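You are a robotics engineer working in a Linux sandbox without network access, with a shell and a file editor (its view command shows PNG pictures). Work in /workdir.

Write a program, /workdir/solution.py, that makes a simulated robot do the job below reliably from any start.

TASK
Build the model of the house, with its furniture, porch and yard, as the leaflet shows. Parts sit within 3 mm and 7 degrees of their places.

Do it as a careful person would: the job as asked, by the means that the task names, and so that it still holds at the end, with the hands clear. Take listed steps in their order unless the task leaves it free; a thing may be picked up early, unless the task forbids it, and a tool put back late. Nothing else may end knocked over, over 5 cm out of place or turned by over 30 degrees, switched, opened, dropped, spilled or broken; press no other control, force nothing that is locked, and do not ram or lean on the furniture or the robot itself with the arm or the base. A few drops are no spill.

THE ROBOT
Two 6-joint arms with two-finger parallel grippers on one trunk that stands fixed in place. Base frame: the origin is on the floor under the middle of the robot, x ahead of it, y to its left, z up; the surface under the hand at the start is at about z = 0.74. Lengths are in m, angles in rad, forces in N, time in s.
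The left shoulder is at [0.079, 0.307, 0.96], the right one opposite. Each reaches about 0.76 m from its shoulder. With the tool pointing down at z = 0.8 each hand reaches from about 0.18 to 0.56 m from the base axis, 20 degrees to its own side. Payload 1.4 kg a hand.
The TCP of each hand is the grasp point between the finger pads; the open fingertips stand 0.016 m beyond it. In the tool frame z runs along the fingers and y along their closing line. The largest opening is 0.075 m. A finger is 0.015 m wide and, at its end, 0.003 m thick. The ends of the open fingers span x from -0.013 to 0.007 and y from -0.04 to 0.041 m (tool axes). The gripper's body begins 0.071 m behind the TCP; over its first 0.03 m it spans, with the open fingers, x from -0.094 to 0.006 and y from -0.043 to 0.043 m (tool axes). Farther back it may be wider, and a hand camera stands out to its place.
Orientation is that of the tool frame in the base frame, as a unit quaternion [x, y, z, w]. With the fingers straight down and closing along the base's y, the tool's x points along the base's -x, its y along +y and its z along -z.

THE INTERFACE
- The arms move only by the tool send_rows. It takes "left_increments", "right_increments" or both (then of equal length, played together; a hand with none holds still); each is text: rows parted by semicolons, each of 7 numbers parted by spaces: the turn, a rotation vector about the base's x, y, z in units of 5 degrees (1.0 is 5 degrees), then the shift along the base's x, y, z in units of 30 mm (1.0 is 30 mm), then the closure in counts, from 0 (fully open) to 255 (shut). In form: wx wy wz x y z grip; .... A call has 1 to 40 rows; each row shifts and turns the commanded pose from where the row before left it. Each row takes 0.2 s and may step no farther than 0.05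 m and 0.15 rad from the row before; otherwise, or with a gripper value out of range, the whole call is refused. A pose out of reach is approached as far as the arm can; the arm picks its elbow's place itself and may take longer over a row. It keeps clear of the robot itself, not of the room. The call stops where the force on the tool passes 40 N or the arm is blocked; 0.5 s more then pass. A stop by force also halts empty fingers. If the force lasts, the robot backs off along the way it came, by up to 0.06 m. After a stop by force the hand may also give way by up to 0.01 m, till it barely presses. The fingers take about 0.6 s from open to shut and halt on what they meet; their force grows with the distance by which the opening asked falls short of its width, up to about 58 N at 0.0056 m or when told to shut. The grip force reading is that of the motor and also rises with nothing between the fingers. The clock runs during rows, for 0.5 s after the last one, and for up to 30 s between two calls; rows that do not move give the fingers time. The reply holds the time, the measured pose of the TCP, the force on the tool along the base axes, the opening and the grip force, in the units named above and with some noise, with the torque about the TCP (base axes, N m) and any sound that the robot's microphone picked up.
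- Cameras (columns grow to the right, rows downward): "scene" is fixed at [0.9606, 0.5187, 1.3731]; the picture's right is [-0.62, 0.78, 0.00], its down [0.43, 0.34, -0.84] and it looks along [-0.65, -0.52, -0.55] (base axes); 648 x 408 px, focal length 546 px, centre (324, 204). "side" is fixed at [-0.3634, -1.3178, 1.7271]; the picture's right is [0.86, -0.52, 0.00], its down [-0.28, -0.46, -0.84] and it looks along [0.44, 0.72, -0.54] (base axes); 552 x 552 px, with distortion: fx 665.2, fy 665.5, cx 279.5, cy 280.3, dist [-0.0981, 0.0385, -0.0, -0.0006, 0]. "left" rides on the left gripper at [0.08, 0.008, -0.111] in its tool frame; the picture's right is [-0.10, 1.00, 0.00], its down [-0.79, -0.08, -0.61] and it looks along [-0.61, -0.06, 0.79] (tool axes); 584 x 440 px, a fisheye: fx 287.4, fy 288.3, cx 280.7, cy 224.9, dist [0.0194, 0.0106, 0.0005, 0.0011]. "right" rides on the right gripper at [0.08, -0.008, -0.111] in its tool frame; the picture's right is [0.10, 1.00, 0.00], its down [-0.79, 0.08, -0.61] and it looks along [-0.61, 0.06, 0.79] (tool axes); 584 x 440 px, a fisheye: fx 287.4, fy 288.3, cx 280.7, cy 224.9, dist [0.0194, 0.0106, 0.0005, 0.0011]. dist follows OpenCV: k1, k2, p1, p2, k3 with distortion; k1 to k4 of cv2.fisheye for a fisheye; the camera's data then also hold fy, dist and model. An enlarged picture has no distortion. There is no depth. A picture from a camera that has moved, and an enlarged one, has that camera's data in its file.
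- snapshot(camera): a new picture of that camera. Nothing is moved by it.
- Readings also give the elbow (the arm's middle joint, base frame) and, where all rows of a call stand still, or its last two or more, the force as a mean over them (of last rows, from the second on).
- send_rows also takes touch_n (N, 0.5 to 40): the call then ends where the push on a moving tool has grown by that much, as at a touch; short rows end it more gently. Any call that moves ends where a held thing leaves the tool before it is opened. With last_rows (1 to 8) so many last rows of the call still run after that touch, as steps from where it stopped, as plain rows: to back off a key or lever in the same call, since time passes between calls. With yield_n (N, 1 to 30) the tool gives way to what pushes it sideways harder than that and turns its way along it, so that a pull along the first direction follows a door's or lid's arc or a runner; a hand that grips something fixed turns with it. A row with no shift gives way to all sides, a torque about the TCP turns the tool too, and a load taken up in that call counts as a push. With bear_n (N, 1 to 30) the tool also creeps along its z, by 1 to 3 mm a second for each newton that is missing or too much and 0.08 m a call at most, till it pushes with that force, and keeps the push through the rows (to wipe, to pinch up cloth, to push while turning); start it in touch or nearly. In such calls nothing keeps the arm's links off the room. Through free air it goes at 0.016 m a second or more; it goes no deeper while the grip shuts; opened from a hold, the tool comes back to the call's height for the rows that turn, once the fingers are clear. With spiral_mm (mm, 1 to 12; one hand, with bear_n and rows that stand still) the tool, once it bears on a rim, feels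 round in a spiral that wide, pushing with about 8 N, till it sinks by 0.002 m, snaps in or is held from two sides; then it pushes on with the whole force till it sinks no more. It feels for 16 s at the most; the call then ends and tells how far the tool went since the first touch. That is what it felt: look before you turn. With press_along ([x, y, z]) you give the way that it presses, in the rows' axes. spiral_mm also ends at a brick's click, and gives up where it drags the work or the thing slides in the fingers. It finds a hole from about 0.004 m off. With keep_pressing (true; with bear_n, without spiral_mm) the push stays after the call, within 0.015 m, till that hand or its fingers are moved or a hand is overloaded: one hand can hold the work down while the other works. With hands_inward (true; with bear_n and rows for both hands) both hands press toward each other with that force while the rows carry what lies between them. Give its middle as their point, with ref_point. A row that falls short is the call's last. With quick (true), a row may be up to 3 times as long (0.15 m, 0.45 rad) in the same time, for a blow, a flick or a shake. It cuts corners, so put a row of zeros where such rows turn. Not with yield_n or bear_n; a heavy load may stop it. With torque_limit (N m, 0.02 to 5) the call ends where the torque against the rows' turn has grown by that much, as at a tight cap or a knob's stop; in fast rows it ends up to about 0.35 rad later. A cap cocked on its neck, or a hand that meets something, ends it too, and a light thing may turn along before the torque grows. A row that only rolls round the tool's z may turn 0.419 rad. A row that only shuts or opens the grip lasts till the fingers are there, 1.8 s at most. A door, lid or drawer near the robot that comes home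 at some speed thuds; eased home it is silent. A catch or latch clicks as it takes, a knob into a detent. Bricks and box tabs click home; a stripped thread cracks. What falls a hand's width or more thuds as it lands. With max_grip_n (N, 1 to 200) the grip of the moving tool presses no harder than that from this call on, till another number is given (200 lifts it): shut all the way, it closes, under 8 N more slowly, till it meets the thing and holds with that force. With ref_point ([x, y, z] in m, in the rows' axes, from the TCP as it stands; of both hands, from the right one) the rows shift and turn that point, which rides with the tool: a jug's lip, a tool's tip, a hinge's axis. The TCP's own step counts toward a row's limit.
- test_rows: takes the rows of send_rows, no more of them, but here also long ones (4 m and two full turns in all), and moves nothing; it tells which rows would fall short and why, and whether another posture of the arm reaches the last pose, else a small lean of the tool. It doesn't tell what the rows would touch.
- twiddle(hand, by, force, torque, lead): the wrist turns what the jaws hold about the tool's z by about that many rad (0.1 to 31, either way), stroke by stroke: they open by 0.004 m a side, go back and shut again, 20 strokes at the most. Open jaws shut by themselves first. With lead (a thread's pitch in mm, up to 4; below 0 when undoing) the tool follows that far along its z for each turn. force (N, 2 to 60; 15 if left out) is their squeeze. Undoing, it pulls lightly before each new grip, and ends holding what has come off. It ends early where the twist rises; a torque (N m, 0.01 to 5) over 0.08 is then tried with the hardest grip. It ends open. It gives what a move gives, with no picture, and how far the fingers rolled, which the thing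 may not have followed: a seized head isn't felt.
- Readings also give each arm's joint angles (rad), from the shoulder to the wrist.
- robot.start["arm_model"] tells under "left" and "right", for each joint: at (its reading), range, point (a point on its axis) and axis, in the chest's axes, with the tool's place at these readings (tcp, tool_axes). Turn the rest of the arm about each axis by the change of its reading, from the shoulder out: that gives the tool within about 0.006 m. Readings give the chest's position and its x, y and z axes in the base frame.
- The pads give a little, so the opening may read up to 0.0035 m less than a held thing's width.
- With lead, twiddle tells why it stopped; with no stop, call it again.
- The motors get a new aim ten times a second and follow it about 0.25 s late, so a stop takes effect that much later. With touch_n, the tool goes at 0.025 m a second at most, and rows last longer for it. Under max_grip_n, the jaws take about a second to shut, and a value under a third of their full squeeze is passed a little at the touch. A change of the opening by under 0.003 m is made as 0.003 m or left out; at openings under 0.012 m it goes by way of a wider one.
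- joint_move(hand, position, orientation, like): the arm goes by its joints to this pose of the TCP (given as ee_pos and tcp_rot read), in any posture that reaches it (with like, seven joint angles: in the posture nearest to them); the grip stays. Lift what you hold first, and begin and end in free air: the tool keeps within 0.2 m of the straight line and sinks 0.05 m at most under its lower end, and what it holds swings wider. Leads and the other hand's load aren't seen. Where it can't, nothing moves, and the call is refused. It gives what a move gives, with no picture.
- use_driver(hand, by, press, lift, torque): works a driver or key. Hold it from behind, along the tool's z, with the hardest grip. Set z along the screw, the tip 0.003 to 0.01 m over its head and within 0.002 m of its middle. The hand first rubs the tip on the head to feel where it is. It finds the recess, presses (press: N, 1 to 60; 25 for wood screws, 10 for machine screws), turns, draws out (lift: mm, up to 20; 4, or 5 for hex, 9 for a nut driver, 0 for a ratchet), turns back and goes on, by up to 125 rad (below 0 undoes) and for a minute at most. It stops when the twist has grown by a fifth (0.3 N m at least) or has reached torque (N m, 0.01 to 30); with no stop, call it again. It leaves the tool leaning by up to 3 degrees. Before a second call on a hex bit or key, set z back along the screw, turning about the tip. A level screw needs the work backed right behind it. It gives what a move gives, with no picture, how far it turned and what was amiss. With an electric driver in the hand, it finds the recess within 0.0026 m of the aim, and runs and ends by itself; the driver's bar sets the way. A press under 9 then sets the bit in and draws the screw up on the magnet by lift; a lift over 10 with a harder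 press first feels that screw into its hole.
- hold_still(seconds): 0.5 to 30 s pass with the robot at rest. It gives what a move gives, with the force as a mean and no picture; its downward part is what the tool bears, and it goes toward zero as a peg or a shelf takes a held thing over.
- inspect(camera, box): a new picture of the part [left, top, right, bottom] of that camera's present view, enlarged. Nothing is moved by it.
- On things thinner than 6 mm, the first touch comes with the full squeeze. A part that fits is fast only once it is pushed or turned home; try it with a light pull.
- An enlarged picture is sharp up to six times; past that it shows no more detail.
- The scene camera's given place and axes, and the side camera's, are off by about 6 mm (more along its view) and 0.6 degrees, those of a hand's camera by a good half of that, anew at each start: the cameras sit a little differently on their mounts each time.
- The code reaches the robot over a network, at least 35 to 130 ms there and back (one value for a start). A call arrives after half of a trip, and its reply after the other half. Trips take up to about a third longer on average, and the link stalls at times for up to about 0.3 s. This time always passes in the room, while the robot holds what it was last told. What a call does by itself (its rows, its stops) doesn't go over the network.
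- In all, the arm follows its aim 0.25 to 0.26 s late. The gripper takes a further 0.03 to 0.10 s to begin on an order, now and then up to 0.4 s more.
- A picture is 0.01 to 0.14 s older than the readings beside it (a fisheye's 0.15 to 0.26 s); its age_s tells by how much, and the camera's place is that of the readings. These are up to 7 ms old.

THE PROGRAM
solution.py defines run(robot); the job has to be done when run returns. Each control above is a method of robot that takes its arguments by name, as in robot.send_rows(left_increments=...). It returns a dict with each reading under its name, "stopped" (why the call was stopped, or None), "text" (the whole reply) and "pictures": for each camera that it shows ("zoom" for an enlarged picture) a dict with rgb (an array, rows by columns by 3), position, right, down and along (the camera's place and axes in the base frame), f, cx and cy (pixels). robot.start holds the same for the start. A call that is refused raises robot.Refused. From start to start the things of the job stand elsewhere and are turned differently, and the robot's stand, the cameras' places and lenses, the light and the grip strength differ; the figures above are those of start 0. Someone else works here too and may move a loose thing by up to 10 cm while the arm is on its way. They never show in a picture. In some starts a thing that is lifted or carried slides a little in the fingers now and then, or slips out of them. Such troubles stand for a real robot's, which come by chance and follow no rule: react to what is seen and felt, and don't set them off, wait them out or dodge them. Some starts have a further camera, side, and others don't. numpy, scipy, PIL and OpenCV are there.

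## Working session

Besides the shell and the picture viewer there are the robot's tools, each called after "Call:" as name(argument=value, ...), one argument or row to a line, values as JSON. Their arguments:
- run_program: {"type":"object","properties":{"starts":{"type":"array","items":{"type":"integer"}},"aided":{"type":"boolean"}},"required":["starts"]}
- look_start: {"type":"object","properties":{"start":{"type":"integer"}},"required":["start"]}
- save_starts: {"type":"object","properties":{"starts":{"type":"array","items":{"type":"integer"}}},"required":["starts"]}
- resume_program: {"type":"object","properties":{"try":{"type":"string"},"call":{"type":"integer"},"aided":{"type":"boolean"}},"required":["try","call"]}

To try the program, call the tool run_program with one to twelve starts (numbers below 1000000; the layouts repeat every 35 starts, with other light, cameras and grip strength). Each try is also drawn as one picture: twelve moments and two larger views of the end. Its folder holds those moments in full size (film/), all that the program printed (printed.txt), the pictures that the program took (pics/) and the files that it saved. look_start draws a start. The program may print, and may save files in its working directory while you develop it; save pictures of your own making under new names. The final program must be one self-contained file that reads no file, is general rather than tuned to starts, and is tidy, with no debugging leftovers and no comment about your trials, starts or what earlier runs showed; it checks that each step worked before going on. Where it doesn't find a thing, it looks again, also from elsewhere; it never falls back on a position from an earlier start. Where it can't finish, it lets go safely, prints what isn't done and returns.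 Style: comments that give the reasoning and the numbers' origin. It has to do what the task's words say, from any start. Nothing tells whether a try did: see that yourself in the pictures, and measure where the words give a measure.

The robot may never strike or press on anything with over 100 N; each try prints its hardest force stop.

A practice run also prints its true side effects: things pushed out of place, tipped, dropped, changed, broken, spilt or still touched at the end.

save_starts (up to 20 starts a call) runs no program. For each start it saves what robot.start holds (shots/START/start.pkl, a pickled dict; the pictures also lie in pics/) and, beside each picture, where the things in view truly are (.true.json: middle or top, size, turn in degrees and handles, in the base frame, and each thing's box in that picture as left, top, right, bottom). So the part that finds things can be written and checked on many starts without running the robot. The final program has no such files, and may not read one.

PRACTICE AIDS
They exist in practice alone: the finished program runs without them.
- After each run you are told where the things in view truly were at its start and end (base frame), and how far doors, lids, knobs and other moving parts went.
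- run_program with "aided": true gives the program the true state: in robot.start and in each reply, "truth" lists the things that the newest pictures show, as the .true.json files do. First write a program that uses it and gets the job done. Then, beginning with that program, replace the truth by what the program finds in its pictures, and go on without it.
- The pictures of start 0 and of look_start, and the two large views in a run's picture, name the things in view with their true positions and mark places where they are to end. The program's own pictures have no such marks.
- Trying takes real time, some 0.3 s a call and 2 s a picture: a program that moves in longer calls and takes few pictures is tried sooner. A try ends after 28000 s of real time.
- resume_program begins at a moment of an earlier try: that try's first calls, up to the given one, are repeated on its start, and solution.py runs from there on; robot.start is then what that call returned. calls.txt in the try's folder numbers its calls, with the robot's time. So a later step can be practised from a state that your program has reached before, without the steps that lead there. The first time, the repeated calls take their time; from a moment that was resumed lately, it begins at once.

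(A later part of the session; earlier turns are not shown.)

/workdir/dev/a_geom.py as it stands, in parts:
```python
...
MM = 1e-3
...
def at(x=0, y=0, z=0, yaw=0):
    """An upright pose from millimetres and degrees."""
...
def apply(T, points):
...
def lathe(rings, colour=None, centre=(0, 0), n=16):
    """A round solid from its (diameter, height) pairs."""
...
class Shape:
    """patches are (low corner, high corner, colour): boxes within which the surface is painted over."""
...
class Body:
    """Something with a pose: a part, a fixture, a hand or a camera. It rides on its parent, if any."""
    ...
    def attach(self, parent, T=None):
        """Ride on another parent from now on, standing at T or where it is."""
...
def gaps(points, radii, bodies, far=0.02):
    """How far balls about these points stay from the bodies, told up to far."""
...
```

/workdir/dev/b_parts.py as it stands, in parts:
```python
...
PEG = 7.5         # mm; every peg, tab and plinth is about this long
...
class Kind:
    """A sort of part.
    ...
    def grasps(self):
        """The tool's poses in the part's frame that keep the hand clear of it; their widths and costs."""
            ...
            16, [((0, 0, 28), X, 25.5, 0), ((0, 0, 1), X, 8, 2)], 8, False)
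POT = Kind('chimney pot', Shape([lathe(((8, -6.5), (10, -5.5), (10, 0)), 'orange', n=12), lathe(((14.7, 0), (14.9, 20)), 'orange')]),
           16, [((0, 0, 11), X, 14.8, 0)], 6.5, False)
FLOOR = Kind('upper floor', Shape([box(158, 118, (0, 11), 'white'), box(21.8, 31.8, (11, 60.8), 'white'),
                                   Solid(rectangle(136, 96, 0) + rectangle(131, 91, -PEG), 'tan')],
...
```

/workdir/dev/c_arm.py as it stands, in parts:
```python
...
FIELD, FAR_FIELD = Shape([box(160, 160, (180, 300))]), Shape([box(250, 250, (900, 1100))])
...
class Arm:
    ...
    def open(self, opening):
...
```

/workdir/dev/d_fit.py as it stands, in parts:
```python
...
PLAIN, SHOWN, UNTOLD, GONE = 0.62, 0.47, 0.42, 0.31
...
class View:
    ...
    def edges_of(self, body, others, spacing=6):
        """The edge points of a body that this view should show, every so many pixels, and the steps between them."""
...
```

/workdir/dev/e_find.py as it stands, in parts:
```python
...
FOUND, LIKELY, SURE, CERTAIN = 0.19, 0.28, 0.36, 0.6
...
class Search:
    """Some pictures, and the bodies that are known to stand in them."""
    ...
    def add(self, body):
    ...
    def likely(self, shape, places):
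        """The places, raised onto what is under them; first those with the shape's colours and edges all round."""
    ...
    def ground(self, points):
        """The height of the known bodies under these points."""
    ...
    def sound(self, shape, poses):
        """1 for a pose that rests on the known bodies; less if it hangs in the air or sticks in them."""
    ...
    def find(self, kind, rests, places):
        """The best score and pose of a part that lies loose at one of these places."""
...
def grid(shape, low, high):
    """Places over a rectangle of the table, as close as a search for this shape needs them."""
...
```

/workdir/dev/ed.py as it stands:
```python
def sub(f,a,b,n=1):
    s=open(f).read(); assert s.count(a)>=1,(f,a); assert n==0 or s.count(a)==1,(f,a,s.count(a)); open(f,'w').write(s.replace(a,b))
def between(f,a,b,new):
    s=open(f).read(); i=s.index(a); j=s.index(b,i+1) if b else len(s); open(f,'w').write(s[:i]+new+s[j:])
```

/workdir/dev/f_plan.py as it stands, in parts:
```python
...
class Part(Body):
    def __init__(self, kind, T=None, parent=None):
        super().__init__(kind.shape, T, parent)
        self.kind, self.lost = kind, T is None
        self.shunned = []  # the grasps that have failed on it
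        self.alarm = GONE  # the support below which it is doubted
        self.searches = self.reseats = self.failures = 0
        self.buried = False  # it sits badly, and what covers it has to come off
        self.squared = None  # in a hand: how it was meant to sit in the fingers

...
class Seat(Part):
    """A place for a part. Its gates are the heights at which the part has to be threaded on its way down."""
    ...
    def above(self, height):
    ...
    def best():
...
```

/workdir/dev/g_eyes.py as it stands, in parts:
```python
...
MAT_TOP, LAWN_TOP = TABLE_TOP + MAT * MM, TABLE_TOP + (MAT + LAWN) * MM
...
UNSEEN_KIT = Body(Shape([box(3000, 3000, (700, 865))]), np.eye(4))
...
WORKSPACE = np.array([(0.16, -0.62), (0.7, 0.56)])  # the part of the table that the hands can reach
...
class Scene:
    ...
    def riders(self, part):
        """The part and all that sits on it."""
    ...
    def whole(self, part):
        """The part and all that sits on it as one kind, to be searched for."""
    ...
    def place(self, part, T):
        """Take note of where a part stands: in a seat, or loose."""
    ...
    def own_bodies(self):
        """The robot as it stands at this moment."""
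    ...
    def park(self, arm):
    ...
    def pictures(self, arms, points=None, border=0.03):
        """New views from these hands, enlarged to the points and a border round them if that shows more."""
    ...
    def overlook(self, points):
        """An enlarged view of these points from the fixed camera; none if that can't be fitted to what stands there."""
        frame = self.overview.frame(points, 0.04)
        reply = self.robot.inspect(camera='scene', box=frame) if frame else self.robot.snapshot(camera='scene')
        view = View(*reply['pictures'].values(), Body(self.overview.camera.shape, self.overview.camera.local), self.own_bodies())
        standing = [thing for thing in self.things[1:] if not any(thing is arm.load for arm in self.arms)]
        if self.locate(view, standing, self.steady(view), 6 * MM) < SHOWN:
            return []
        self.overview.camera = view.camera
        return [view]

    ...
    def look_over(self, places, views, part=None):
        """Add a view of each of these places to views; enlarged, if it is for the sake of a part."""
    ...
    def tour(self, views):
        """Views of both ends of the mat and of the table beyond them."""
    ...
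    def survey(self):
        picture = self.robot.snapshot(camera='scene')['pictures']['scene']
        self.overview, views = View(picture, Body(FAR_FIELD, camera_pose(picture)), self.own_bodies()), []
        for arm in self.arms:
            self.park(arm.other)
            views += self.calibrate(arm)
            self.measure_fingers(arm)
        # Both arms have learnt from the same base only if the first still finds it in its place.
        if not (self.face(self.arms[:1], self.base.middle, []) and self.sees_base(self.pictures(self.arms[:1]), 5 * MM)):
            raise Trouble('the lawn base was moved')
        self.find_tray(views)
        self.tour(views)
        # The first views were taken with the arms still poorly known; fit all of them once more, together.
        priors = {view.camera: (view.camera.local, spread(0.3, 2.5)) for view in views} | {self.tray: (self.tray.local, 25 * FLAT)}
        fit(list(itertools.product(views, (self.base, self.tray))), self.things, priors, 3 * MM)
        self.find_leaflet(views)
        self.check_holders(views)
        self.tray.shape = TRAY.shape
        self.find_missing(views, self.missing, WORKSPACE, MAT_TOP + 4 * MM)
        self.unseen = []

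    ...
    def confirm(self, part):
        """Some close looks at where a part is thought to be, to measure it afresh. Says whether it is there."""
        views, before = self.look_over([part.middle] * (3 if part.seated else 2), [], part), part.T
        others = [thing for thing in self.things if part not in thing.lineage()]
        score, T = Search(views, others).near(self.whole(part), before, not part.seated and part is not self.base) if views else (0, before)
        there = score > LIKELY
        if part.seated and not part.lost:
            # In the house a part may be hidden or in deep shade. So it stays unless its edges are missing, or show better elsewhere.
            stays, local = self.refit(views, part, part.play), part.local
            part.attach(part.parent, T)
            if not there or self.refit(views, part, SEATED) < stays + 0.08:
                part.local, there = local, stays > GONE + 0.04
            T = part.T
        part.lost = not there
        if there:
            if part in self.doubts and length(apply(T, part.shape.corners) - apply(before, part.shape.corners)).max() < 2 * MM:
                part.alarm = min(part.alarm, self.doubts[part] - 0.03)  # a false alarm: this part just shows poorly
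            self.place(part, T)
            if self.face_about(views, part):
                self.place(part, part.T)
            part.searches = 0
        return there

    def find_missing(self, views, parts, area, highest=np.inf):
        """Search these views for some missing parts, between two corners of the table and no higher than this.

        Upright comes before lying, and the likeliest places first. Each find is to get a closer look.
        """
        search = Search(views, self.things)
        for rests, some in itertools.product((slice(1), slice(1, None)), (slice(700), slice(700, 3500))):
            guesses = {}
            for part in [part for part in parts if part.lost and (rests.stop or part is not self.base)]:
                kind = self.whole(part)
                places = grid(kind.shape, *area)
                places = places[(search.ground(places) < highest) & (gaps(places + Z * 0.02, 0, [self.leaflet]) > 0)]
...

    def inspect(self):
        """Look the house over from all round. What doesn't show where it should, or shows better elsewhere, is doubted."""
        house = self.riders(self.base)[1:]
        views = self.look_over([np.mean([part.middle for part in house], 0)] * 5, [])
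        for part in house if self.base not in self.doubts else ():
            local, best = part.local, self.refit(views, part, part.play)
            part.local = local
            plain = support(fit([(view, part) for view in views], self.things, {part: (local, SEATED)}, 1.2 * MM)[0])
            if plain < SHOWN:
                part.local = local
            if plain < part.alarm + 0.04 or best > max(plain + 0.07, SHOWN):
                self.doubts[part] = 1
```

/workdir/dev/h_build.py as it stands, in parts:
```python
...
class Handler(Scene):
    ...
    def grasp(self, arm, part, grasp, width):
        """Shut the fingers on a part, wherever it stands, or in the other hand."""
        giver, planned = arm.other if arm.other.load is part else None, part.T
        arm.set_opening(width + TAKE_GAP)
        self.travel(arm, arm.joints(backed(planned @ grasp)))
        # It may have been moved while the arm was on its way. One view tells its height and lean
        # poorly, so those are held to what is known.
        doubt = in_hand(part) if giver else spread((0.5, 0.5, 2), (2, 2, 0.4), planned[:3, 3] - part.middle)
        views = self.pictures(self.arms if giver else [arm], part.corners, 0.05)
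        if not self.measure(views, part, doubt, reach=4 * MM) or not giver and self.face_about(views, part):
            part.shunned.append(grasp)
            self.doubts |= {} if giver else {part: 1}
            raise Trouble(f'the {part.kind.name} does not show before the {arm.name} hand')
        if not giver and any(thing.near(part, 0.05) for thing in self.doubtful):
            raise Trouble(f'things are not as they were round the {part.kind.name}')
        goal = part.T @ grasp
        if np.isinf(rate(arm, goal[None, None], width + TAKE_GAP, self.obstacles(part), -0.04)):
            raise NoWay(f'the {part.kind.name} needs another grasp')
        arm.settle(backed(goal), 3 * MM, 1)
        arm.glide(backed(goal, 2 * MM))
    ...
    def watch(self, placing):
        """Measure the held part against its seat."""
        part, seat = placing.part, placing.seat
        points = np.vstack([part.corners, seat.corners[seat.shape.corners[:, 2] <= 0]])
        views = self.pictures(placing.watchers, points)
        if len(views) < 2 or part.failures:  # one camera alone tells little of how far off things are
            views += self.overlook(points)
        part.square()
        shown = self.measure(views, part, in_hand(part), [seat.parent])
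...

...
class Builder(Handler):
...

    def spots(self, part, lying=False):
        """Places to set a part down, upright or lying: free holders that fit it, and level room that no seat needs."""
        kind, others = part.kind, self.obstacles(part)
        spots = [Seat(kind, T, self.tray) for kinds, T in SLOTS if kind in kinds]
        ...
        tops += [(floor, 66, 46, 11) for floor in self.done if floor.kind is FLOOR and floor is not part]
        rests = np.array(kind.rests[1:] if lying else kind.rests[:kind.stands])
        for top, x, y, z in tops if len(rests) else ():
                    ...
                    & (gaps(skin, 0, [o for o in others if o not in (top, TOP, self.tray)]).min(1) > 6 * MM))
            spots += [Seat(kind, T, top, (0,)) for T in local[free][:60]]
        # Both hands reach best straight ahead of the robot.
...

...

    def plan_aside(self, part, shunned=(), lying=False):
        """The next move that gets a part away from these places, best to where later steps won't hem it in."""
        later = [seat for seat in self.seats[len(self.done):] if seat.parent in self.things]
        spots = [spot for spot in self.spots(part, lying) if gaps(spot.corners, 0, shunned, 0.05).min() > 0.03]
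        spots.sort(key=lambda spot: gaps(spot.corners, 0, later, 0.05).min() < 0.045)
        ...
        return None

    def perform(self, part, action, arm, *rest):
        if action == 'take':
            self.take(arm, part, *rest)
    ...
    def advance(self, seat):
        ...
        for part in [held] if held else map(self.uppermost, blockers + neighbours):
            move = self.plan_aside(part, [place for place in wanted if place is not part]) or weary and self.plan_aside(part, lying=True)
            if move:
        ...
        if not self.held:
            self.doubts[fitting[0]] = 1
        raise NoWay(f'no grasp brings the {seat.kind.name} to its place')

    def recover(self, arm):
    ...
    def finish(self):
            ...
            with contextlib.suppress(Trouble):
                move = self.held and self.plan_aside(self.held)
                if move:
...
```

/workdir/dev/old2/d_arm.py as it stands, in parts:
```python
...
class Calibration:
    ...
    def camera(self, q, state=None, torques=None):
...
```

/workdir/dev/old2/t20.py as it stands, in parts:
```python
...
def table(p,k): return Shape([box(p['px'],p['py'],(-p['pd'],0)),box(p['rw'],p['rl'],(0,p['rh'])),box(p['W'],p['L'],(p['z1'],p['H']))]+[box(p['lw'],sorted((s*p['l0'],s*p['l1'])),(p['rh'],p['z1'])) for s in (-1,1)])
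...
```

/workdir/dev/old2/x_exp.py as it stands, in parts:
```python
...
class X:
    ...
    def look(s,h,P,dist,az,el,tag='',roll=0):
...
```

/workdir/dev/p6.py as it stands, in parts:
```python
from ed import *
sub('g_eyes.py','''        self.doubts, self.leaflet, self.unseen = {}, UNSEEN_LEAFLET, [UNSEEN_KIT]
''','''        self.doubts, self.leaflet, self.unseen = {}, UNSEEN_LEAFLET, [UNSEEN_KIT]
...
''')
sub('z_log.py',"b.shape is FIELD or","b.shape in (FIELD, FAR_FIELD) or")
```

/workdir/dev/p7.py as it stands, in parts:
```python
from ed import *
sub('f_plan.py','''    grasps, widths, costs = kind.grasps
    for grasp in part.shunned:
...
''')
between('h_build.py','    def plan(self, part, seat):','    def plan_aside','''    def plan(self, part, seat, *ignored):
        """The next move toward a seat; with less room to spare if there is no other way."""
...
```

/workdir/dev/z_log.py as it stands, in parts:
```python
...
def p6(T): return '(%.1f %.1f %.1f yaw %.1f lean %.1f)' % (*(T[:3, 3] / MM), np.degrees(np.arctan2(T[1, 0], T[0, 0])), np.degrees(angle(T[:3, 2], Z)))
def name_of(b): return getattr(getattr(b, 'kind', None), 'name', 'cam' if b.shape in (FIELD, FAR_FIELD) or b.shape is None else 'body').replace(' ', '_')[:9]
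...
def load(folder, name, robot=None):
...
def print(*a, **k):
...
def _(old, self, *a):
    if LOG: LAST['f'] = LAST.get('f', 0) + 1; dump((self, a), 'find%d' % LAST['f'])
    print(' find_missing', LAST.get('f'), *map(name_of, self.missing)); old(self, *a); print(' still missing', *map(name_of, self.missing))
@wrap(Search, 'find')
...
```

```bash
cd /workdir/dev; python3 - <<'E'
from ed import *
between('b_parts.py',"POT = Kind(","FLOOR = Kind(","""POT = Kind('chimney pot', Shape([lathe(((8, -PEG), (10, -6.5), (10, 0)), 'orange', n=12), lathe(((15, 0), (14, 16)), 'orange'),
                                 lathe(((16, 16), (16, 19.2)), 'orange')]),
           16, [((0, 0, 11), X, 15.5, 0)], stands=False)
""")
sub('f_plan.py',"""        self.alarm = GONE  # the support below which it is doubted
""","""        self.alarm = GONE  # the support below which it is doubted
        self.score = 1     # how well it showed at the last close look
""")
sub('g_eyes.py',"""Body(self.overview.camera.shape, self.overview.camera.local), self.own_bodies())""","""Body(FAR_FIELD, self.overview.camera.local), [*self.own_bodies(), self.leaflet])""")
sub('g_eyes.py',"""        self.find_missing(views, self.missing, WORKSPACE, MAT_TOP + 4 * MM)
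""","""        self.believe(self.find_missing(views, self.missing, WORKSPACE, MAT_TOP + 4 * MM))
""")
sub('g_eyes.py',"""        there = score > LIKELY
""","""        there, part.score = score > LIKELY, score
""")
between('g_eyes.py',"        Upright comes before lying, and the likeliest places first.","    def inspect(self):",'''        Upright comes before lying, and the likeliest places first. Each find is to get a closer look. One that
        stays faint may be a mere likeness, so the search goes on; those are returned as (score, part, pose).
        """
        search, hunches = Search(views, self.things), []
        upright, lying = slice(1), slice(1, None)
        for rests, some in (*itertools.product((upright, lying), (slice(700), slice(700, 3500))), (upright, slice(3500, 8000))):
            guesses = {}
            for part in [part for part in parts if part.lost and (rests is upright or part is not self.base)]:
                kind = self.whole(part)
                places = grid(kind.shape, *area)
                places = places[(search.ground(places) < highest) & (gaps(places + Z * 0.02, 0, [self.leaflet]) > 0)]
                places = search.likely(kind.shape, places)[some]
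                score, T = search.find(kind, kind.rests[rests], places) if len(places) else (0, None)
                if score < FOUND or np.any((T[:2, 3] < WORKSPACE[0]) | (T[:2, 3] > WORKSPACE[1])):
                    continue
                if score > SURE and not part.placed:
                    self.place(part, T)
                    self.doubts[part] = 1
                    search.add(part)
                else:
                    guesses[score] = part, T
            for _, (part, T) in sorted(guesses.items(), reverse=True):
                was = part.parent, part.local, True
                part.attach(None, T)
                there = search.sound(part.shape, T[None])[0] > 0.5 and self.confirm(part)
                if there and part.score > SURE:
                    for rider in self.riders(part):
                        search.add(rider)
                else:
                    hunches += [(part.score, part, part.T)] * bool(there)
                    part.parent, part.local, part.lost = was
        return hunches

    def believe(self, hunches):
        """A part that shows plainly nowhere is taken to be where it showed best."""
        for score, part, T in sorted(hunches, key=lambda hunch: -hunch[0]):
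            if part.lost and Search([], self.things).sound(part.shape, T[None])[0] > 0.5:
                self.place(part, T)
                part.score = score

    def seek(self):
        """Look for the missing parts round where they were last, then all over the table."""
        self.unseen, hunches = [UNSEEN_KIT], []
        try:
            for arm in self.arms:
                self.park(arm)
            for part in self.missing:
                part.searches += 1
                if part.placed and part.lost:
                    middle = np.r_[part.middle[:2], MAT_TOP].clip((*WORKSPACE[0], 0), (*WORKSPACE[1], 1))
                    # Things are moved by up to 10 cm, and bounce about as far.
                    views = self.look_over(middle + np.array([(1, 1, 0), (-1, -1, 0), (1, -1, 0), (-1, 1, 0)]) * 0.04, [])
                    hunches += self.find_missing(views, [part], middle[:2] + np.array([[-0.14], [0.14]]))
            if self.missing:
                views = self.tour(self.look_over(apply(self.tray.T, np.array([(0, -100, 0), (0, 100, 0)] * 2) * MM), []))
                hunches += self.find_missing(views, self.missing, WORKSPACE)
        finally:
            self.unseen = []
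        self.believe(hunches)
        for part in self.missing:
            if part.seated:  # it is nowhere else, so it is still in its seat and only shows poorly
                self.place(part, part.T)
                part.alarm = 0

''')
sub('h_build.py',"""        views = self.pictures(self.arms if giver else [arm], part.corners, 0.05)
""","""        views = self.pictures(self.arms if giver else [arm], part.corners, 0.05)
        if sum(len(view.edges_of(part, self.things)[0]) for view in views) < 25:  # the fingers hide it
            views += self.overlook(part.corners)
""")
sub('h_build.py',"""        if len(views) < 2 or part.failures:  # one camera alone tells little of how far off things are
""","""        if seat.gates[0] or len(views) < 2 or part.failures:  # one camera alone tells little of how far off things are
""")
sub('h_build.py','''    def spots(self, part, lying=False):
        """Places to set a part down, upright or lying: free holders that fit it, and level room that no seat needs."""
''','''    def spots(self, part, fall=None):
        """Places to set a part down: free holders that fit it, and level room that no seat needs.

        It stands there, or, given a fall (mm), it lies that high above.
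        """
''')
sub('h_build.py',"kind.rests[1:] if lying else kind.rests[:kind.stands]","kind.rests[:kind.stands] if fall is None else kind.rests[1:]")
sub('h_build.py',"spots += [Seat(kind, T, top, (0,)) for T in local[free][:60]]","spots += [Seat(kind, at(z=fall or 0) @ T, top, (0,)) for T in local[free][:60]]")
sub('h_build.py',"def plan_aside(self, part, shunned=(), lying=False):","def plan_aside(self, part, shunned=(), fall=None):")
sub('h_build.py',"self.spots(part, lying) if","self.spots(part, fall) if")
sub('h_build.py',"""    def perform(self, part, action, arm, *rest):
""",'''    def plan_lay(self, part):
        """For a held part that can't be stood anywhere: lay it down, and let go as low as the fingers get."""
        return next(filter(None, (self.plan_aside(part, fall=fall) for fall in (0, 6, 12, 18))), None)

    def perform(self, part, action, arm, *rest):
''')
sub('h_build.py',"weary and self.plan_aside(part, lying=True)","weary and self.plan_lay(part)")
sub('h_build.py',"""            self.doubts[fitting[0]] = 1
        raise NoWay""","""            self.doubts[fitting[0]] = 1
            fitting[0].lost = fitting[0].score < SURE and not fitting[0].seated  # it may be a mere likeness
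        raise NoWay""")
sub('h_build.py',"move = self.held and self.plan_aside(self.held)","move = self.held and (self.plan_aside(self.held) or self.plan_lay(self.held))")
sub('z_log.py',"old(self, *a); print(' still missing', *map(name_of, self.missing))","r = old(self, *a); print(' still missing', *map(name_of, self.missing), 'hunches', *('%s %.2f' % (name_of(p), s) for s, p, T in r)); return r")
E
grep -n "^def at" -A6 a_geom.py; ./mk; cat > c7.py <<'E'
exec(open('n.py').read())
print(len(POT.grasps[0]), len(POT.rests), POT.depth, POT.drop)
for run,c in (('027_start49',1336),('025_start20',138)):
    sc=load('/workdir/runs/'+run,'s%04d'%c)
    for p in sc.parts+sc.seats: p.__dict__.setdefault('failures',3); p.__dict__.setdefault('score',1)
    t=time.time(); m=sc.plan_lay(sc.held); print(m and (m[0],p6(m[2].T)),time.time()-t)
E
python3 c7.py
```

```text
62:def at(x=0, y=0, z=0, yaw=0):
63-    """An upright pose from millimetres and degrees."""
64-    return pose(about(2, np.multiply(yaw, DEG)), np.stack(np.broadcast_arrays(x, y, z), -1) * MM)
65-
66-
67-def inv(T):
68-    R = T[..., :3, :3].swapaxes(-1, -2)
72 3 0.0075 0.0015
None 0.6008131504058838
('put', '(194.2 19.1 761.3 yaw 93.4 lean 89.9)') 0.11867070198059082
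```

```bash
cd /workdir/dev; python3 - <<'E'
from ed import *
sub('h_build.py',"kind.rests[:kind.stands] if fall is None else kind.rests[1:]","kind.rests[:kind.stands] if fall is None else kind.rests")
sub('h_build.py',"It stands there, or, given a fall (mm), it lies that high above.","It stands there firmly, or, given a fall (mm), is held any way up and that high above.")
E
python3 c7.py; ./mk
```

```text
72 3 0.0075 0.0015
('put', '(484.5 -346.1 756.6 yaw -93.0 lean 0.1)') 0.24844837188720703
('put', '(438.6 355.2 760.6 yaw 1.4 lean 65.2)') 0.17203068733215332
```

Call:
run_program(
  starts=[49,51,52,53,56,57,59,60,61,62],
)

```text
start 49: the program ran to its end; ended at 2348 s after 982 calls; force stops 0; side effects: none; picture: runs/028_start49/film.png
truly, at the start (base frame, m): model lawn base middle [0.345, -0.05, 0.76], turned -90.0 degrees; brick doorway wall middle [0.245, 0.2, 0.788], turned -90.0 degrees; long brick wall middle [0.335, 0.2, 0.788], turned -90.0 degrees; short brick wall middle [0.44, 0.135, 0.788], turned 0.0 degrees; short brick wall middle [0.44, 0.225, 0.788], turned 0.0 degrees; long blue wall middle [0.2, 0.2, 0.788], turned -90.0 degrees; long blue wall middle [0.29, 0.2, 0.788], turned -90.0 degrees; short blue wall middle [0.44, 0.18, 0.788], turned 0.0 degrees; short blue wall middle [0.44, 0.27, 0.788], turned 0.0 degrees; tiny dining table middle [0.215, 0.335, 0.764], turned -90.0 degrees; tiny sofa middle [0.496, 0.368, 0.764], turned 169.0 degrees; tiny bed middle [0.384, 0.43, 0.755], turned -91.0 degrees; porch column middle [0.47, -0.44, 0.785], turned -90.0 degrees; porch column middle [0.26, -0.44, 0.785], turned -90.0 degrees; porch roof middle [0.542, 0.308, 0.757], turned -158.0 degrees; model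 tree middle [0.322, -0.412, 0.782], turned -86.0 degrees
truly, at the end (base frame, m): model lawn base middle [0.345, -0.05, 0.76], turned -90.0 degrees; brick doorway wall middle [0.321, -0.05, 0.798], turned -90.0 degrees; long brick wall middle [0.425, -0.05, 0.798], turned -90.0 degrees; short brick wall middle [0.373, -0.122, 0.798], turned 0.0 degrees; short brick wall middle [0.373, 0.022, 0.798], turned 0.0 degrees; long blue wall middle [0.425, -0.05, 0.871], turned -90.0 degrees; long blue wall middle [0.321, -0.05, 0.871], turned -90.0 degrees; short blue wall middle [0.373, -0.122, 0.871], turned 0.0 degrees; short blue wall middle [0.373, 0.022, 0.871], turned 0.0 degrees; tiny dining table middle [0.373, -0.082, 0.778], turned -90.0 degrees; tiny sofa middle [0.385, -0.022, 0.778], turned -89.0 degrees; tiny bed middle [0.373, -0.092, 0.851], turned -90.0 degrees; porch column middle [0.293, -0.069, 0.795], turned 90.0 degrees; porch column middle [0.293, -0.031, 0.795], turned 0.0 degrees; porch roof middle [0.293, -0.05, 0.833], turned -89.0 degrees; model tree middle [0.279, 0.05, 0.796], turned 28.0 degrees
seated 20 worst [1.8 2.8] confirms 10
time 2201 calls 982 mem 907

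start 51: the program ran to its end; ended at 2325 s after 959 calls; force stops 0; side effects: none; picture: runs/028_start51/film.png
truly, at the start (base frame, m): model lawn base middle [0.384, -0.101, 0.76], turned -92.0 degrees; brick doorway wall middle [0.291, 0.151, 0.788], turned -92.0 degrees; long brick wall middle [0.38, 0.149, 0.788], turned -92.0 degrees; short brick wall middle [0.484, 0.081, 0.788], turned -2.0 degrees; short brick wall middle [0.486, 0.171, 0.788], turned -2.0 degrees; long blue wall middle [0.246, 0.153, 0.788], turned -92.0 degrees; long blue wall middle [0.335, 0.15, 0.788], turned -92.0 degrees; short blue wall middle [0.485, 0.126, 0.788], turned -2.0 degrees; short blue wall middle [0.487, 0.216, 0.788], turned -2.0 degrees; tiny dining table middle [0.264, 0.287, 0.764], turned -92.0 degrees; tiny sofa middle [0.562, 0.363, 0.755], turned -35.0 degrees; tiny bed middle [0.376, 0.313, 0.764], turned 137.0 degrees; porch column middle [0.498, -0.494, 0.785], turned -92.0 degrees; porch column middle [0.288, -0.489, 0.785], turned -92.0 degrees; porch roof middle [0.486, 0.34, 0.761], turned -174.0 degrees; model tree middle [0.343, -0.49, 0.786], turned -92.0 degrees
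truly, at the end (base frame, m): model lawn base middle [0.384, -0.101, 0.76], turned -92.0 degrees; brick doorway wall middle [0.36, -0.1, 0.798], turned -91.0 degrees; long brick wall middle [0.464, -0.104, 0.798], turned -92.0 degrees; short brick wall middle [0.41, -0.174, 0.798], turned -2.0 degrees; short brick wall middle [0.413, -0.03, 0.798], turned -2.0 degrees; long blue wall middle [0.464, -0.103, 0.871], turned -92.0 degrees; long blue wall middle [0.36, -0.101, 0.871], turned -92.0 degrees; short blue wall middle [0.41, -0.174, 0.871], turned -2.0 degrees; short blue wall middle [0.413, -0.03, 0.871], turned -1.0 degrees; tiny dining table middle [0.411, -0.134, 0.778], turned 88.0 degrees; tiny sofa middle [0.424, -0.074, 0.778], turned -92.0 degrees; tiny bed middle [0.411, -0.145, 0.851], turned -91.0 degrees; porch column middle [0.331, -0.119, 0.795], turned 89.0 degrees; porch column middle [0.332, -0.081, 0.795], turned -1.0 degrees; porch roof middle [0.332, -0.1, 0.833], turned -91.0 degrees; model tree middle [0.321, 0.001, 0.796], turned -70.0 degrees
TROUBLE c148 step 2 the table sits askew in the fingers
TROUBLE c204 step 3 the right arm stopped: a pose was out of reach
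seated 20 worst [1.4 2.3] confirms 10
time 2154 calls 959 mem 906

start 52: the program ran to its end; ended at 2279 s after 1007 calls; force stops 0; side effects: none; picture: runs/028_start52/film.png
truly, at the start (base frame, m): model lawn base middle [0.345, -0.05, 0.76], turned -90.0 degrees; brick doorway wall middle [0.245, 0.2, 0.788], turned -90.0 degrees; long brick wall middle [0.335, 0.2, 0.788], turned -90.0 degrees; short brick wall middle [0.44, 0.135, 0.788], turned 0.0 degrees; short brick wall middle [0.44, 0.225, 0.788], turned 0.0 degrees; long blue wall middle [0.2, 0.2, 0.788], turned -90.0 degrees; long blue wall middle [0.29, 0.2, 0.788], turned -90.0 degrees; short blue wall middle [0.44, 0.18, 0.788], turned 0.0 degrees; short blue wall middle [0.44, 0.27, 0.788], turned 0.0 degrees; tiny dining table middle [0.245, 0.383, 0.764], turned 132.0 degrees; tiny sofa middle [0.535, 0.317, 0.755], turned 57.0 degrees; tiny bed middle [0.368, 0.319, 0.764], turned 53.0 degrees; porch column middle [0.47, -0.44, 0.785], turned -90.0 degrees; porch column middle [0.26, -0.44, 0.785], turned -90.0 degrees; porch roof middle [0.499, 0.386, 0.761], turned -169.0 degrees; model tree middle [0.315, -0.44, 0.786], turned -90.0 degrees
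truly, at the end (base frame, m): model lawn base middle [0.345, -0.05, 0.76], turned -90.0 degrees; brick doorway wall middle [0.32, -0.05, 0.798], turned -90.0 degrees; long brick wall middle [0.425, -0.051, 0.798], turned -90.0 degrees; short brick wall middle [0.373, -0.122, 0.798], turned 0.0 degrees; short brick wall middle [0.373, 0.022, 0.798], turned 0.0 degrees; long blue wall middle [0.426, -0.051, 0.871], turned -90.0 degrees; long blue wall middle [0.322, -0.05, 0.871], turned -90.0 degrees; short blue wall middle [0.374, -0.123, 0.871], turned 0.0 degrees; short blue wall middle [0.373, 0.021, 0.871], turned 0.0 degrees; tiny dining table middle [0.373, -0.082, 0.778], turned -90.0 degrees; tiny sofa middle [0.385, -0.022, 0.778], turned -90.0 degrees; tiny bed middle [0.374, -0.093, 0.851], turned -90.0 degrees; porch column middle [0.293, -0.069, 0.795], turned 90.0 degrees; porch column middle [0.293, -0.031, 0.795], turned 1.0 degrees; porch roof middle [0.293, -0.05, 0.833], turned 90.0 degrees; model tree middle [0.279, 0.05, 0.796], turned -136.0 degrees
seated 20 worst [2.3 3.9] confirms 10
time 2194 calls 1007 mem 905

start 53: the program ran to its end; ended at 2419 s after 1012 calls; force stops 0; side effects: none; picture: runs/028_start53/film.png
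truly, at the start (base frame, m): model lawn base middle [0.395, -0.1, 0.76], turned -90.0 degrees; brick doorway wall middle [0.295, 0.15, 0.788], turned -90.0 degrees; long brick wall middle [0.385, 0.15, 0.788], turned -90.0 degrees; short brick wall middle [0.49, 0.085, 0.788], turned 0.0 degrees; short brick wall middle [0.49, 0.175, 0.788], turned 0.0 degrees; long blue wall middle [0.25, 0.15, 0.788], turned -90.0 degrees; long blue wall middle [0.34, 0.15, 0.788], turned -90.0 degrees; short blue wall middle [0.49, 0.13, 0.788], turned 0.0 degrees; short blue wall middle [0.49, 0.22, 0.788], turned 0.0 degrees; tiny dining table middle [0.288, 0.274, 0.764], turned -130.0 degrees; tiny sofa middle [0.372, 0.384, 0.755], turned 90.0 degrees; tiny bed middle [0.306, 0.383, 0.755], turned 131.0 degrees; porch column middle [0.52, -0.49, 0.785], turned -90.0 degrees; porch column middle [0.31, -0.49, 0.785], turned -90.0 degrees; porch roof middle [0.448, 0.31, 0.761], turned -111.0 degrees; model tree middle [0.374, -0.466, 0.782], turned 5.0 degrees
truly, at the end (base frame, m): model lawn base middle [0.395, -0.1, 0.76], turned -90.0 degrees; brick doorway wall middle [0.371, -0.1, 0.798], turned -90.0 degrees; long brick wall middle [0.475, -0.1, 0.798], turned -90.0 degrees; short brick wall middle [0.423, -0.172, 0.798], turned 0.0 degrees; short brick wall middle [0.423, -0.028, 0.798], turned 0.0 degrees; long blue wall middle [0.475, -0.099, 0.871], turned -90.0 degrees; long blue wall middle [0.371, -0.1, 0.871], turned -90.0 degrees; short blue wall middle [0.423, -0.172, 0.871], turned 0.0 degrees; short blue wall middle [0.423, -0.028, 0.871], turned 0.0 degrees; tiny dining table middle [0.423, -0.132, 0.778], turned 90.0 degrees; tiny sofa middle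 [0.435, -0.072, 0.778], turned -90.0 degrees; tiny bed middle [0.423, -0.142, 0.851], turned -90.0 degrees; porch column middle [0.343, -0.119, 0.795], turned 0.0 degrees; porch column middle [0.343, -0.081, 0.795], turned 0.0 degrees; porch roof middle [0.343, -0.101, 0.833], turned 90.0 degrees; model tree middle [0.329, 0.0, 0.796], turned 167.0 degrees
TROUBLE c625 step 14 the bed sits askew in the fingers
seated 20 worst [1.7 2.7] confirms 11
time 2241 calls 1012 mem 905

start 56: the program ran to its end; ended at 2109 s after 907 calls; force stops 0; side effects: none; picture: runs/028_start56/film.png
truly, at the start (base frame, m): model lawn base middle [0.395, -0.1, 0.76], turned -90.0 degrees; brick doorway wall middle [0.295, 0.15, 0.788], turned -90.0 degrees; long brick wall middle [0.385, 0.15, 0.788], turned -90.0 degrees; short brick wall middle [0.49, 0.085, 0.788], turned 0.0 degrees; short brick wall middle [0.49, 0.175, 0.788], turned 0.0 degrees; long blue wall middle [0.25, 0.15, 0.788], turned -90.0 degrees; long blue wall middle [0.34, 0.15, 0.788], turned -90.0 degrees; short blue wall middle [0.49, 0.13, 0.788], turned 0.0 degrees; short blue wall middle [0.49, 0.22, 0.788], turned 0.0 degrees; tiny dining table middle [0.265, 0.285, 0.764], turned -90.0 degrees; tiny sofa middle [0.421, 0.277, 0.764], turned 82.0 degrees; tiny bed middle [0.544, 0.373, 0.755], turned 99.0 degrees; porch column middle [0.52, -0.49, 0.785], turned -90.0 degrees; porch column middle [0.31, -0.49, 0.785], turned -90.0 degrees; porch roof middle [0.317, 0.366, 0.758], turned 85.0 degrees; model tree middle [0.365, -0.49, 0.786], turned -90.0 degrees
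truly, at the end (base frame, m): model lawn base middle [0.395, -0.1, 0.76], turned -90.0 degrees; brick doorway wall middle [0.371, -0.101, 0.798], turned -90.0 degrees; long brick wall middle [0.475, -0.1, 0.798], turned -90.0 degrees; short brick wall middle [0.423, -0.172, 0.798], turned 0.0 degrees; short brick wall middle [0.423, -0.028, 0.798], turned 0.0 degrees; long blue wall middle [0.476, -0.101, 0.871], turned -90.0 degrees; long blue wall middle [0.371, -0.1, 0.871], turned -90.0 degrees; short blue wall middle [0.423, -0.172, 0.871], turned 0.0 degrees; short blue wall middle [0.424, -0.029, 0.871], turned 0.0 degrees; tiny dining table middle [0.423, -0.132, 0.778], turned -90.0 degrees; tiny sofa middle [0.435, -0.072, 0.778], turned -90.0 degrees; tiny bed middle [0.424, -0.142, 0.851], turned -91.0 degrees; porch column middle [0.343, -0.119, 0.795], turned 0.0 degrees; porch column middle [0.343, -0.081, 0.795], turned 0.0 degrees; porch roof middle [0.342, -0.1, 0.833], turned -90.0 degrees; model tree middle [0.329, 0.0, 0.796], turned -135.0 degrees
seated 20 worst [2.1 3.3] confirms 8
time 2023 calls 907 mem 904

start 57: the program ran to its end; ended at 2144 s after 903 calls; force stops 0; side effects: none; picture: runs/028_start57/film.png
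truly, at the start (base frame, m): model lawn base middle [0.353, -0.06, 0.76], turned -87.0 degrees; brick doorway wall middle [0.245, 0.2, 0.788], turned -90.0 degrees; long brick wall middle [0.335, 0.2, 0.788], turned -90.0 degrees; short brick wall middle [0.44, 0.135, 0.788], turned 0.0 degrees; short brick wall middle [0.44, 0.225, 0.788], turned 0.0 degrees; long blue wall middle [0.2, 0.2, 0.788], turned -90.0 degrees; long blue wall middle [0.29, 0.2, 0.788], turned -90.0 degrees; short blue wall middle [0.44, 0.18, 0.788], turned 0.0 degrees; short blue wall middle [0.44, 0.27, 0.788], turned 0.0 degrees; tiny dining table middle [0.215, 0.335, 0.764], turned -90.0 degrees; tiny sofa middle [0.477, 0.364, 0.764], turned -41.0 degrees; tiny bed middle [0.354, 0.352, 0.764], turned 25.0 degrees; porch column middle [0.47, -0.44, 0.785], turned -90.0 degrees; porch column middle [0.26, -0.44, 0.785], turned -90.0 degrees; porch roof middle [0.357, 0.416, 0.757], turned -179.0 degrees; model tree middle [0.315, -0.44, 0.786], turned -90.0 degrees
truly, at the end (base frame, m): model lawn base middle [0.353, -0.06, 0.76], turned -87.0 degrees; brick doorway wall middle [0.329, -0.061, 0.798], turned -87.0 degrees; long brick wall middle [0.433, -0.056, 0.798], turned -87.0 degrees; short brick wall middle [0.385, -0.13, 0.798], turned 3.0 degrees; short brick wall middle [0.377, 0.013, 0.798], turned 3.0 degrees; long blue wall middle [0.433, -0.056, 0.871], turned -87.0 degrees; long blue wall middle [0.329, -0.061, 0.871], turned -87.0 degrees; short blue wall middle [0.385, -0.13, 0.871], turned 3.0 degrees; short blue wall middle [0.378, 0.014, 0.871], turned 3.0 degrees; tiny bed middle [0.384, -0.1, 0.851], turned -86.0 degrees; porch column middle [0.302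, -0.082, 0.795], turned 93.0 degrees; porch column middle [0.3, -0.044, 0.795], turned 93.0 degrees; porch roof middle [0.301, -0.063, 0.833], turned 93.0 degrees; model tree middle [0.282, 0.036, 0.796], turned -46.0 degrees; model tree middle [0.421, -0.164, 0.796], turned -155.0 degrees; tiny yard sign middle [0.288, -0.152, 0.787], turned -87.0 degrees
seated 20 worst [1.8 2.9] confirms 6
time 1986 calls 903 mem 904

start 59: the program ran to its end; ended at 2542 s after 1020 calls; force stops 0; side effects: none; picture: runs/028_start59/film.png
truly, at the start (base frame, m): model lawn base middle [0.345, -0.05, 0.76], turned -90.0 degrees; brick doorway wall middle [0.245, 0.2, 0.788], turned -90.0 degrees; long brick wall middle [0.335, 0.2, 0.788], turned -90.0 degrees; short brick wall middle [0.44, 0.135, 0.788], turned 0.0 degrees; short brick wall middle [0.44, 0.225, 0.788], turned 0.0 degrees; long blue wall middle [0.2, 0.2, 0.788], turned -90.0 degrees; long blue wall middle [0.29, 0.2, 0.788], turned -90.0 degrees; short blue wall middle [0.44, 0.18, 0.788], turned 0.0 degrees; short blue wall middle [0.44, 0.27, 0.788], turned 0.0 degrees; tiny dining table middle [0.235, 0.354, 0.764], turned 38.0 degrees; tiny sofa middle [0.329, 0.368, 0.764], turned -76.0 degrees; tiny bed middle [0.537, 0.334, 0.759], turned 125.0 degrees; porch column middle [0.47, -0.44, 0.785], turned -90.0 degrees; porch column middle [0.26, -0.44, 0.785], turned -90.0 degrees; porch roof middle [0.472, 0.437, 0.752], turned -31.0 degrees; model tree middle [0.315, -0.44, 0.786], turned -90.0 degrees
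truly, at the end (base frame, m): model lawn base middle [0.345, -0.05, 0.76], turned -90.0 degrees; brick doorway wall middle [0.321, -0.05, 0.798], turned -90.0 degrees; long brick wall middle [0.425, -0.05, 0.798], turned -90.0 degrees; short brick wall middle [0.373, -0.122, 0.798], turned 0.0 degrees; short brick wall middle [0.373, 0.022, 0.798], turned 0.0 degrees; long blue wall middle [0.426, -0.05, 0.871], turned -90.0 degrees; long blue wall middle [0.322, -0.05, 0.871], turned -90.0 degrees; short blue wall middle [0.373, -0.122, 0.871], turned 0.0 degrees; short blue wall middle [0.374, 0.022, 0.871], turned 0.0 degrees; tiny dining table middle [0.373, -0.082, 0.778], turned 90.0 degrees; tiny sofa middle [0.385, -0.023, 0.778], turned -90.0 degrees; tiny bed middle [0.374, -0.092, 0.851], turned -91.0 degrees; porch column middle [0.293, -0.069, 0.795], turned 90.0 degrees; porch column middle [0.293, -0.031, 0.795], turned 90.0 degrees; porch roof middle [0.293, -0.05, 0.833], turned -90.0 degrees; model tree middle [0.407, -0.158, 0.796], turned -160.0 degrees
TROUBLE c138 step 2 the table does not show before the left hand
 RESEAT c907 long_blue 5.0 7.5
seated 20 worst [1.6 3. ] confirms 13
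time 2291 calls 1020 mem 905

start 60: the program ran to its end; ended at 2357 s after 977 calls; force stops 0; side effects: none; picture: runs/028_start60/film.png
truly, at the start (base frame, m): model lawn base middle [0.345, -0.05, 0.76], turned -90.0 degrees; brick doorway wall middle [0.245, 0.2, 0.788], turned -90.0 degrees; long brick wall middle [0.335, 0.2, 0.788], turned -90.0 degrees; short brick wall middle [0.44, 0.135, 0.788], turned 0.0 degrees; short brick wall middle [0.44, 0.225, 0.788], turned 0.0 degrees; long blue wall middle [0.2, 0.2, 0.788], turned -90.0 degrees; long blue wall middle [0.29, 0.2, 0.788], turned -90.0 degrees; short blue wall middle [0.44, 0.18, 0.788], turned 0.0 degrees; short blue wall middle [0.44, 0.27, 0.788], turned 0.0 degrees; tiny dining table middle [0.215, 0.335, 0.764], turned -90.0 degrees; tiny sofa middle [0.376, 0.334, 0.764], turned -17.0 degrees; tiny bed middle [0.262, 0.438, 0.755], turned 27.0 degrees; porch column middle [0.47, -0.44, 0.785], turned -90.0 degrees; porch column middle [0.26, -0.44, 0.785], turned -90.0 degrees; porch roof middle [0.528, 0.382, 0.759], turned -19.0 degrees; model tree middle [0.315, -0.44, 0.786], turned -90.0 degrees
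truly, at the end (base frame, m): model lawn base middle [0.345, -0.05, 0.76], turned -90.0 degrees; brick doorway wall middle [0.321, -0.05, 0.798], turned -90.0 degrees; long brick wall middle [0.425, -0.05, 0.798], turned -90.0 degrees; short brick wall middle [0.373, -0.122, 0.798], turned 0.0 degrees; short brick wall middle [0.373, 0.022, 0.798], turned 0.0 degrees; long blue wall middle [0.425, -0.05, 0.871], turned -90.0 degrees; long blue wall middle [0.32, -0.051, 0.871], turned -90.0 degrees; short blue wall middle [0.373, -0.123, 0.871], turned 0.0 degrees; short blue wall middle [0.372, 0.022, 0.871], turned 0.0 degrees; tiny dining table middle [0.373, -0.082, 0.778], turned 90.0 degrees; tiny sofa middle [0.385, -0.022, 0.778], turned -90.0 degrees; tiny bed middle [0.373, -0.092, 0.851], turned -90.0 degrees; porch column middle [0.293, -0.069, 0.795], turned 90.0 degrees; porch column middle [0.293, -0.031, 0.795], turned 0.0 degrees; porch roof middle [0.293, -0.05, 0.833], turned -90.0 degrees; model tree middle [0.279, 0.05, 0.796], turned 65.0 degrees
TROUBLE c139 step 2 the right arm stopped: a pose was out of reach
seated 20 worst [2.  2.1] confirms 9
time 2178 calls 977 mem 906

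start 61: the program ran to its end; ended at 2277 s after 943 calls; force stops 0; side effects: none; picture: runs/028_start61/film.png
truly, at the start (base frame, m): model lawn base middle [0.345, -0.1, 0.76], turned -90.0 degrees; brick doorway wall middle [0.245, 0.15, 0.788], turned -90.0 degrees; long brick wall middle [0.335, 0.15, 0.788], turned -90.0 degrees; short brick wall middle [0.44, 0.085, 0.788], turned 0.0 degrees; short brick wall middle [0.44, 0.175, 0.788], turned 0.0 degrees; long blue wall middle [0.2, 0.15, 0.788], turned -90.0 degrees; long blue wall middle [0.29, 0.15, 0.788], turned -90.0 degrees; short blue wall middle [0.44, 0.13, 0.788], turned 0.0 degrees; short blue wall middle [0.44, 0.22, 0.788], turned 0.0 degrees; tiny dining table middle [0.24, 0.296, 0.764], turned -53.0 degrees; tiny sofa middle [0.34, 0.387, 0.755], turned -64.0 degrees; tiny bed middle [0.438, 0.296, 0.764], turned 6.0 degrees; porch column middle [0.47, -0.49, 0.785], turned -90.0 degrees; porch column middle [0.26, -0.49, 0.785], turned -90.0 degrees; porch roof middle [0.49, 0.419, 0.752], turned -129.0 degrees; model tree middle [0.315, -0.49, 0.786], turned -90.0 degrees
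truly, at the end (base frame, m): model lawn base middle [0.345, -0.1, 0.76], turned -90.0 degrees; brick doorway wall middle [0.321, -0.1, 0.798], turned -90.0 degrees; long brick wall middle [0.425, -0.1, 0.798], turned -90.0 degrees; short brick wall middle [0.373, -0.172, 0.798], turned 0.0 degrees; short brick wall middle [0.373, -0.028, 0.798], turned 0.0 degrees; long blue wall middle [0.426, -0.1, 0.871], turned -90.0 degrees; long blue wall middle [0.322, -0.1, 0.871], turned -90.0 degrees; short blue wall middle [0.374, -0.172, 0.871], turned 0.0 degrees; short blue wall middle [0.374, -0.028, 0.871], turned 0.0 degrees; tiny dining table middle [0.373, -0.132, 0.778], turned -90.0 degrees; tiny sofa middle [0.385, -0.073, 0.778], turned -90.0 degrees; tiny bed middle [0.374, -0.142, 0.851], turned -90.0 degrees; porch column middle [0.293, -0.119, 0.795], turned 90.0 degrees; porch column middle [0.293, -0.081, 0.795], turned 0.0 degrees; porch roof middle [0.293, -0.1, 0.833], turned -90.0 degrees; model tree middle [0.279, 0.0, 0.796], turned -64.0 degrees
  !! call 673 stopped in row 6 (right hand): the held thing left the tool; the commanded pose is now the measured one []
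TROUBLE c673 step 16 the right arm stopped: stopped in row 6 (right hand): the held thing left the tool; the commanded pose is now the measured one
seated 20 worst [2.  2.6] confirms 9
time 2141 calls 943 mem 906

start 62: the program ran to its end; ended at 2394 s after 999 calls; force stops 0; side effects: none; picture: runs/028_start62/film.png
truly, at the start (base frame, m): model lawn base middle [0.345, -0.05, 0.76], turned -90.0 degrees; brick doorway wall middle [0.245, 0.2, 0.788], turned -90.0 degrees; long brick wall middle [0.335, 0.2, 0.788], turned -90.0 degrees; short brick wall middle [0.44, 0.135, 0.788], turned 0.0 degrees; short brick wall middle [0.44, 0.225, 0.788], turned 0.0 degrees; long blue wall middle [0.2, 0.2, 0.788], turned -90.0 degrees; long blue wall middle [0.29, 0.2, 0.788], turned -90.0 degrees; short blue wall middle [0.44, 0.18, 0.788], turned 0.0 degrees; short blue wall middle [0.44, 0.27, 0.788], turned 0.0 degrees; tiny dining table middle [0.22, 0.435, 0.755], turned 151.0 degrees; tiny sofa middle [0.326, 0.363, 0.764], turned 134.0 degrees; tiny bed middle [0.541, 0.378, 0.755], turned 64.0 degrees; porch column middle [0.47, -0.44, 0.785], turned -90.0 degrees; porch column middle [0.26, -0.44, 0.785], turned -90.0 degrees; porch roof middle [0.373, 0.438, 0.752], turned 49.0 degrees; model tree middle [0.322, -0.418, 0.782], turned -30.0 degrees
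truly, at the end (base frame, m): model lawn base middle [0.345, -0.05, 0.76], turned -90.0 degrees; brick doorway wall middle [0.321, -0.05, 0.798], turned -90.0 degrees; long brick wall middle [0.425, -0.051, 0.798], turned -90.0 degrees; short brick wall middle [0.373, -0.122, 0.798], turned 0.0 degrees; short brick wall middle [0.373, 0.022, 0.798], turned 0.0 degrees; long blue wall middle [0.425, -0.05, 0.871], turned -90.0 degrees; long blue wall middle [0.321, -0.05, 0.871], turned -90.0 degrees; short blue wall middle [0.373, -0.122, 0.871], turned 0.0 degrees; short blue wall middle [0.373, 0.022, 0.871], turned 0.0 degrees; tiny dining table middle [0.373, -0.082, 0.778], turned -90.0 degrees; tiny sofa middle [0.385, -0.022, 0.778], turned -90.0 degrees; tiny bed middle [0.373, -0.092, 0.851], turned -90.0 degrees; porch column middle [0.293, -0.069, 0.795], turned 90.0 degrees; porch column middle [0.293, -0.031, 0.795], turned 0.0 degrees; porch roof middle [0.293, -0.051, 0.833], turned -90.0 degrees; model tree middle [0.279, 0.05, 0.796], turned 70.0 degrees
TROUBLE c508 step 11 the right arm stopped: a pose was out of reach
seated 20 worst [2.4 2.8] confirms 11
time 2264 calls 999 mem 906
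```

```bash
cd /workdir/runs; ls 028_start49 028_start49/film | head -50; cat 028_start49/printed.txt | head; ls -d */ | sed 's/_start.*//' | uniq | tr '\n' ' '
```

```text
028_start49:
calls.txt
film
film.png
log.txt
pics
printed.txt
rec
solution.py

028_start49/film:
00_0s.png
01_58s.png
02_100s.png
03_190s.png
04_371s.png
05_514s.png
06_807s.png
07_1057s.png
08_1314s.png
09_1630s.png
10_1908s.png
11_2348s.png
seated 20 worst [1.8 2.8] confirms 10
time 2201 calls 982 mem 907
003 004 005 006 007 008 009 010 011 012 013 014 015 016 017 018 019 020 021 022 023 024 025 026 027 028 
```

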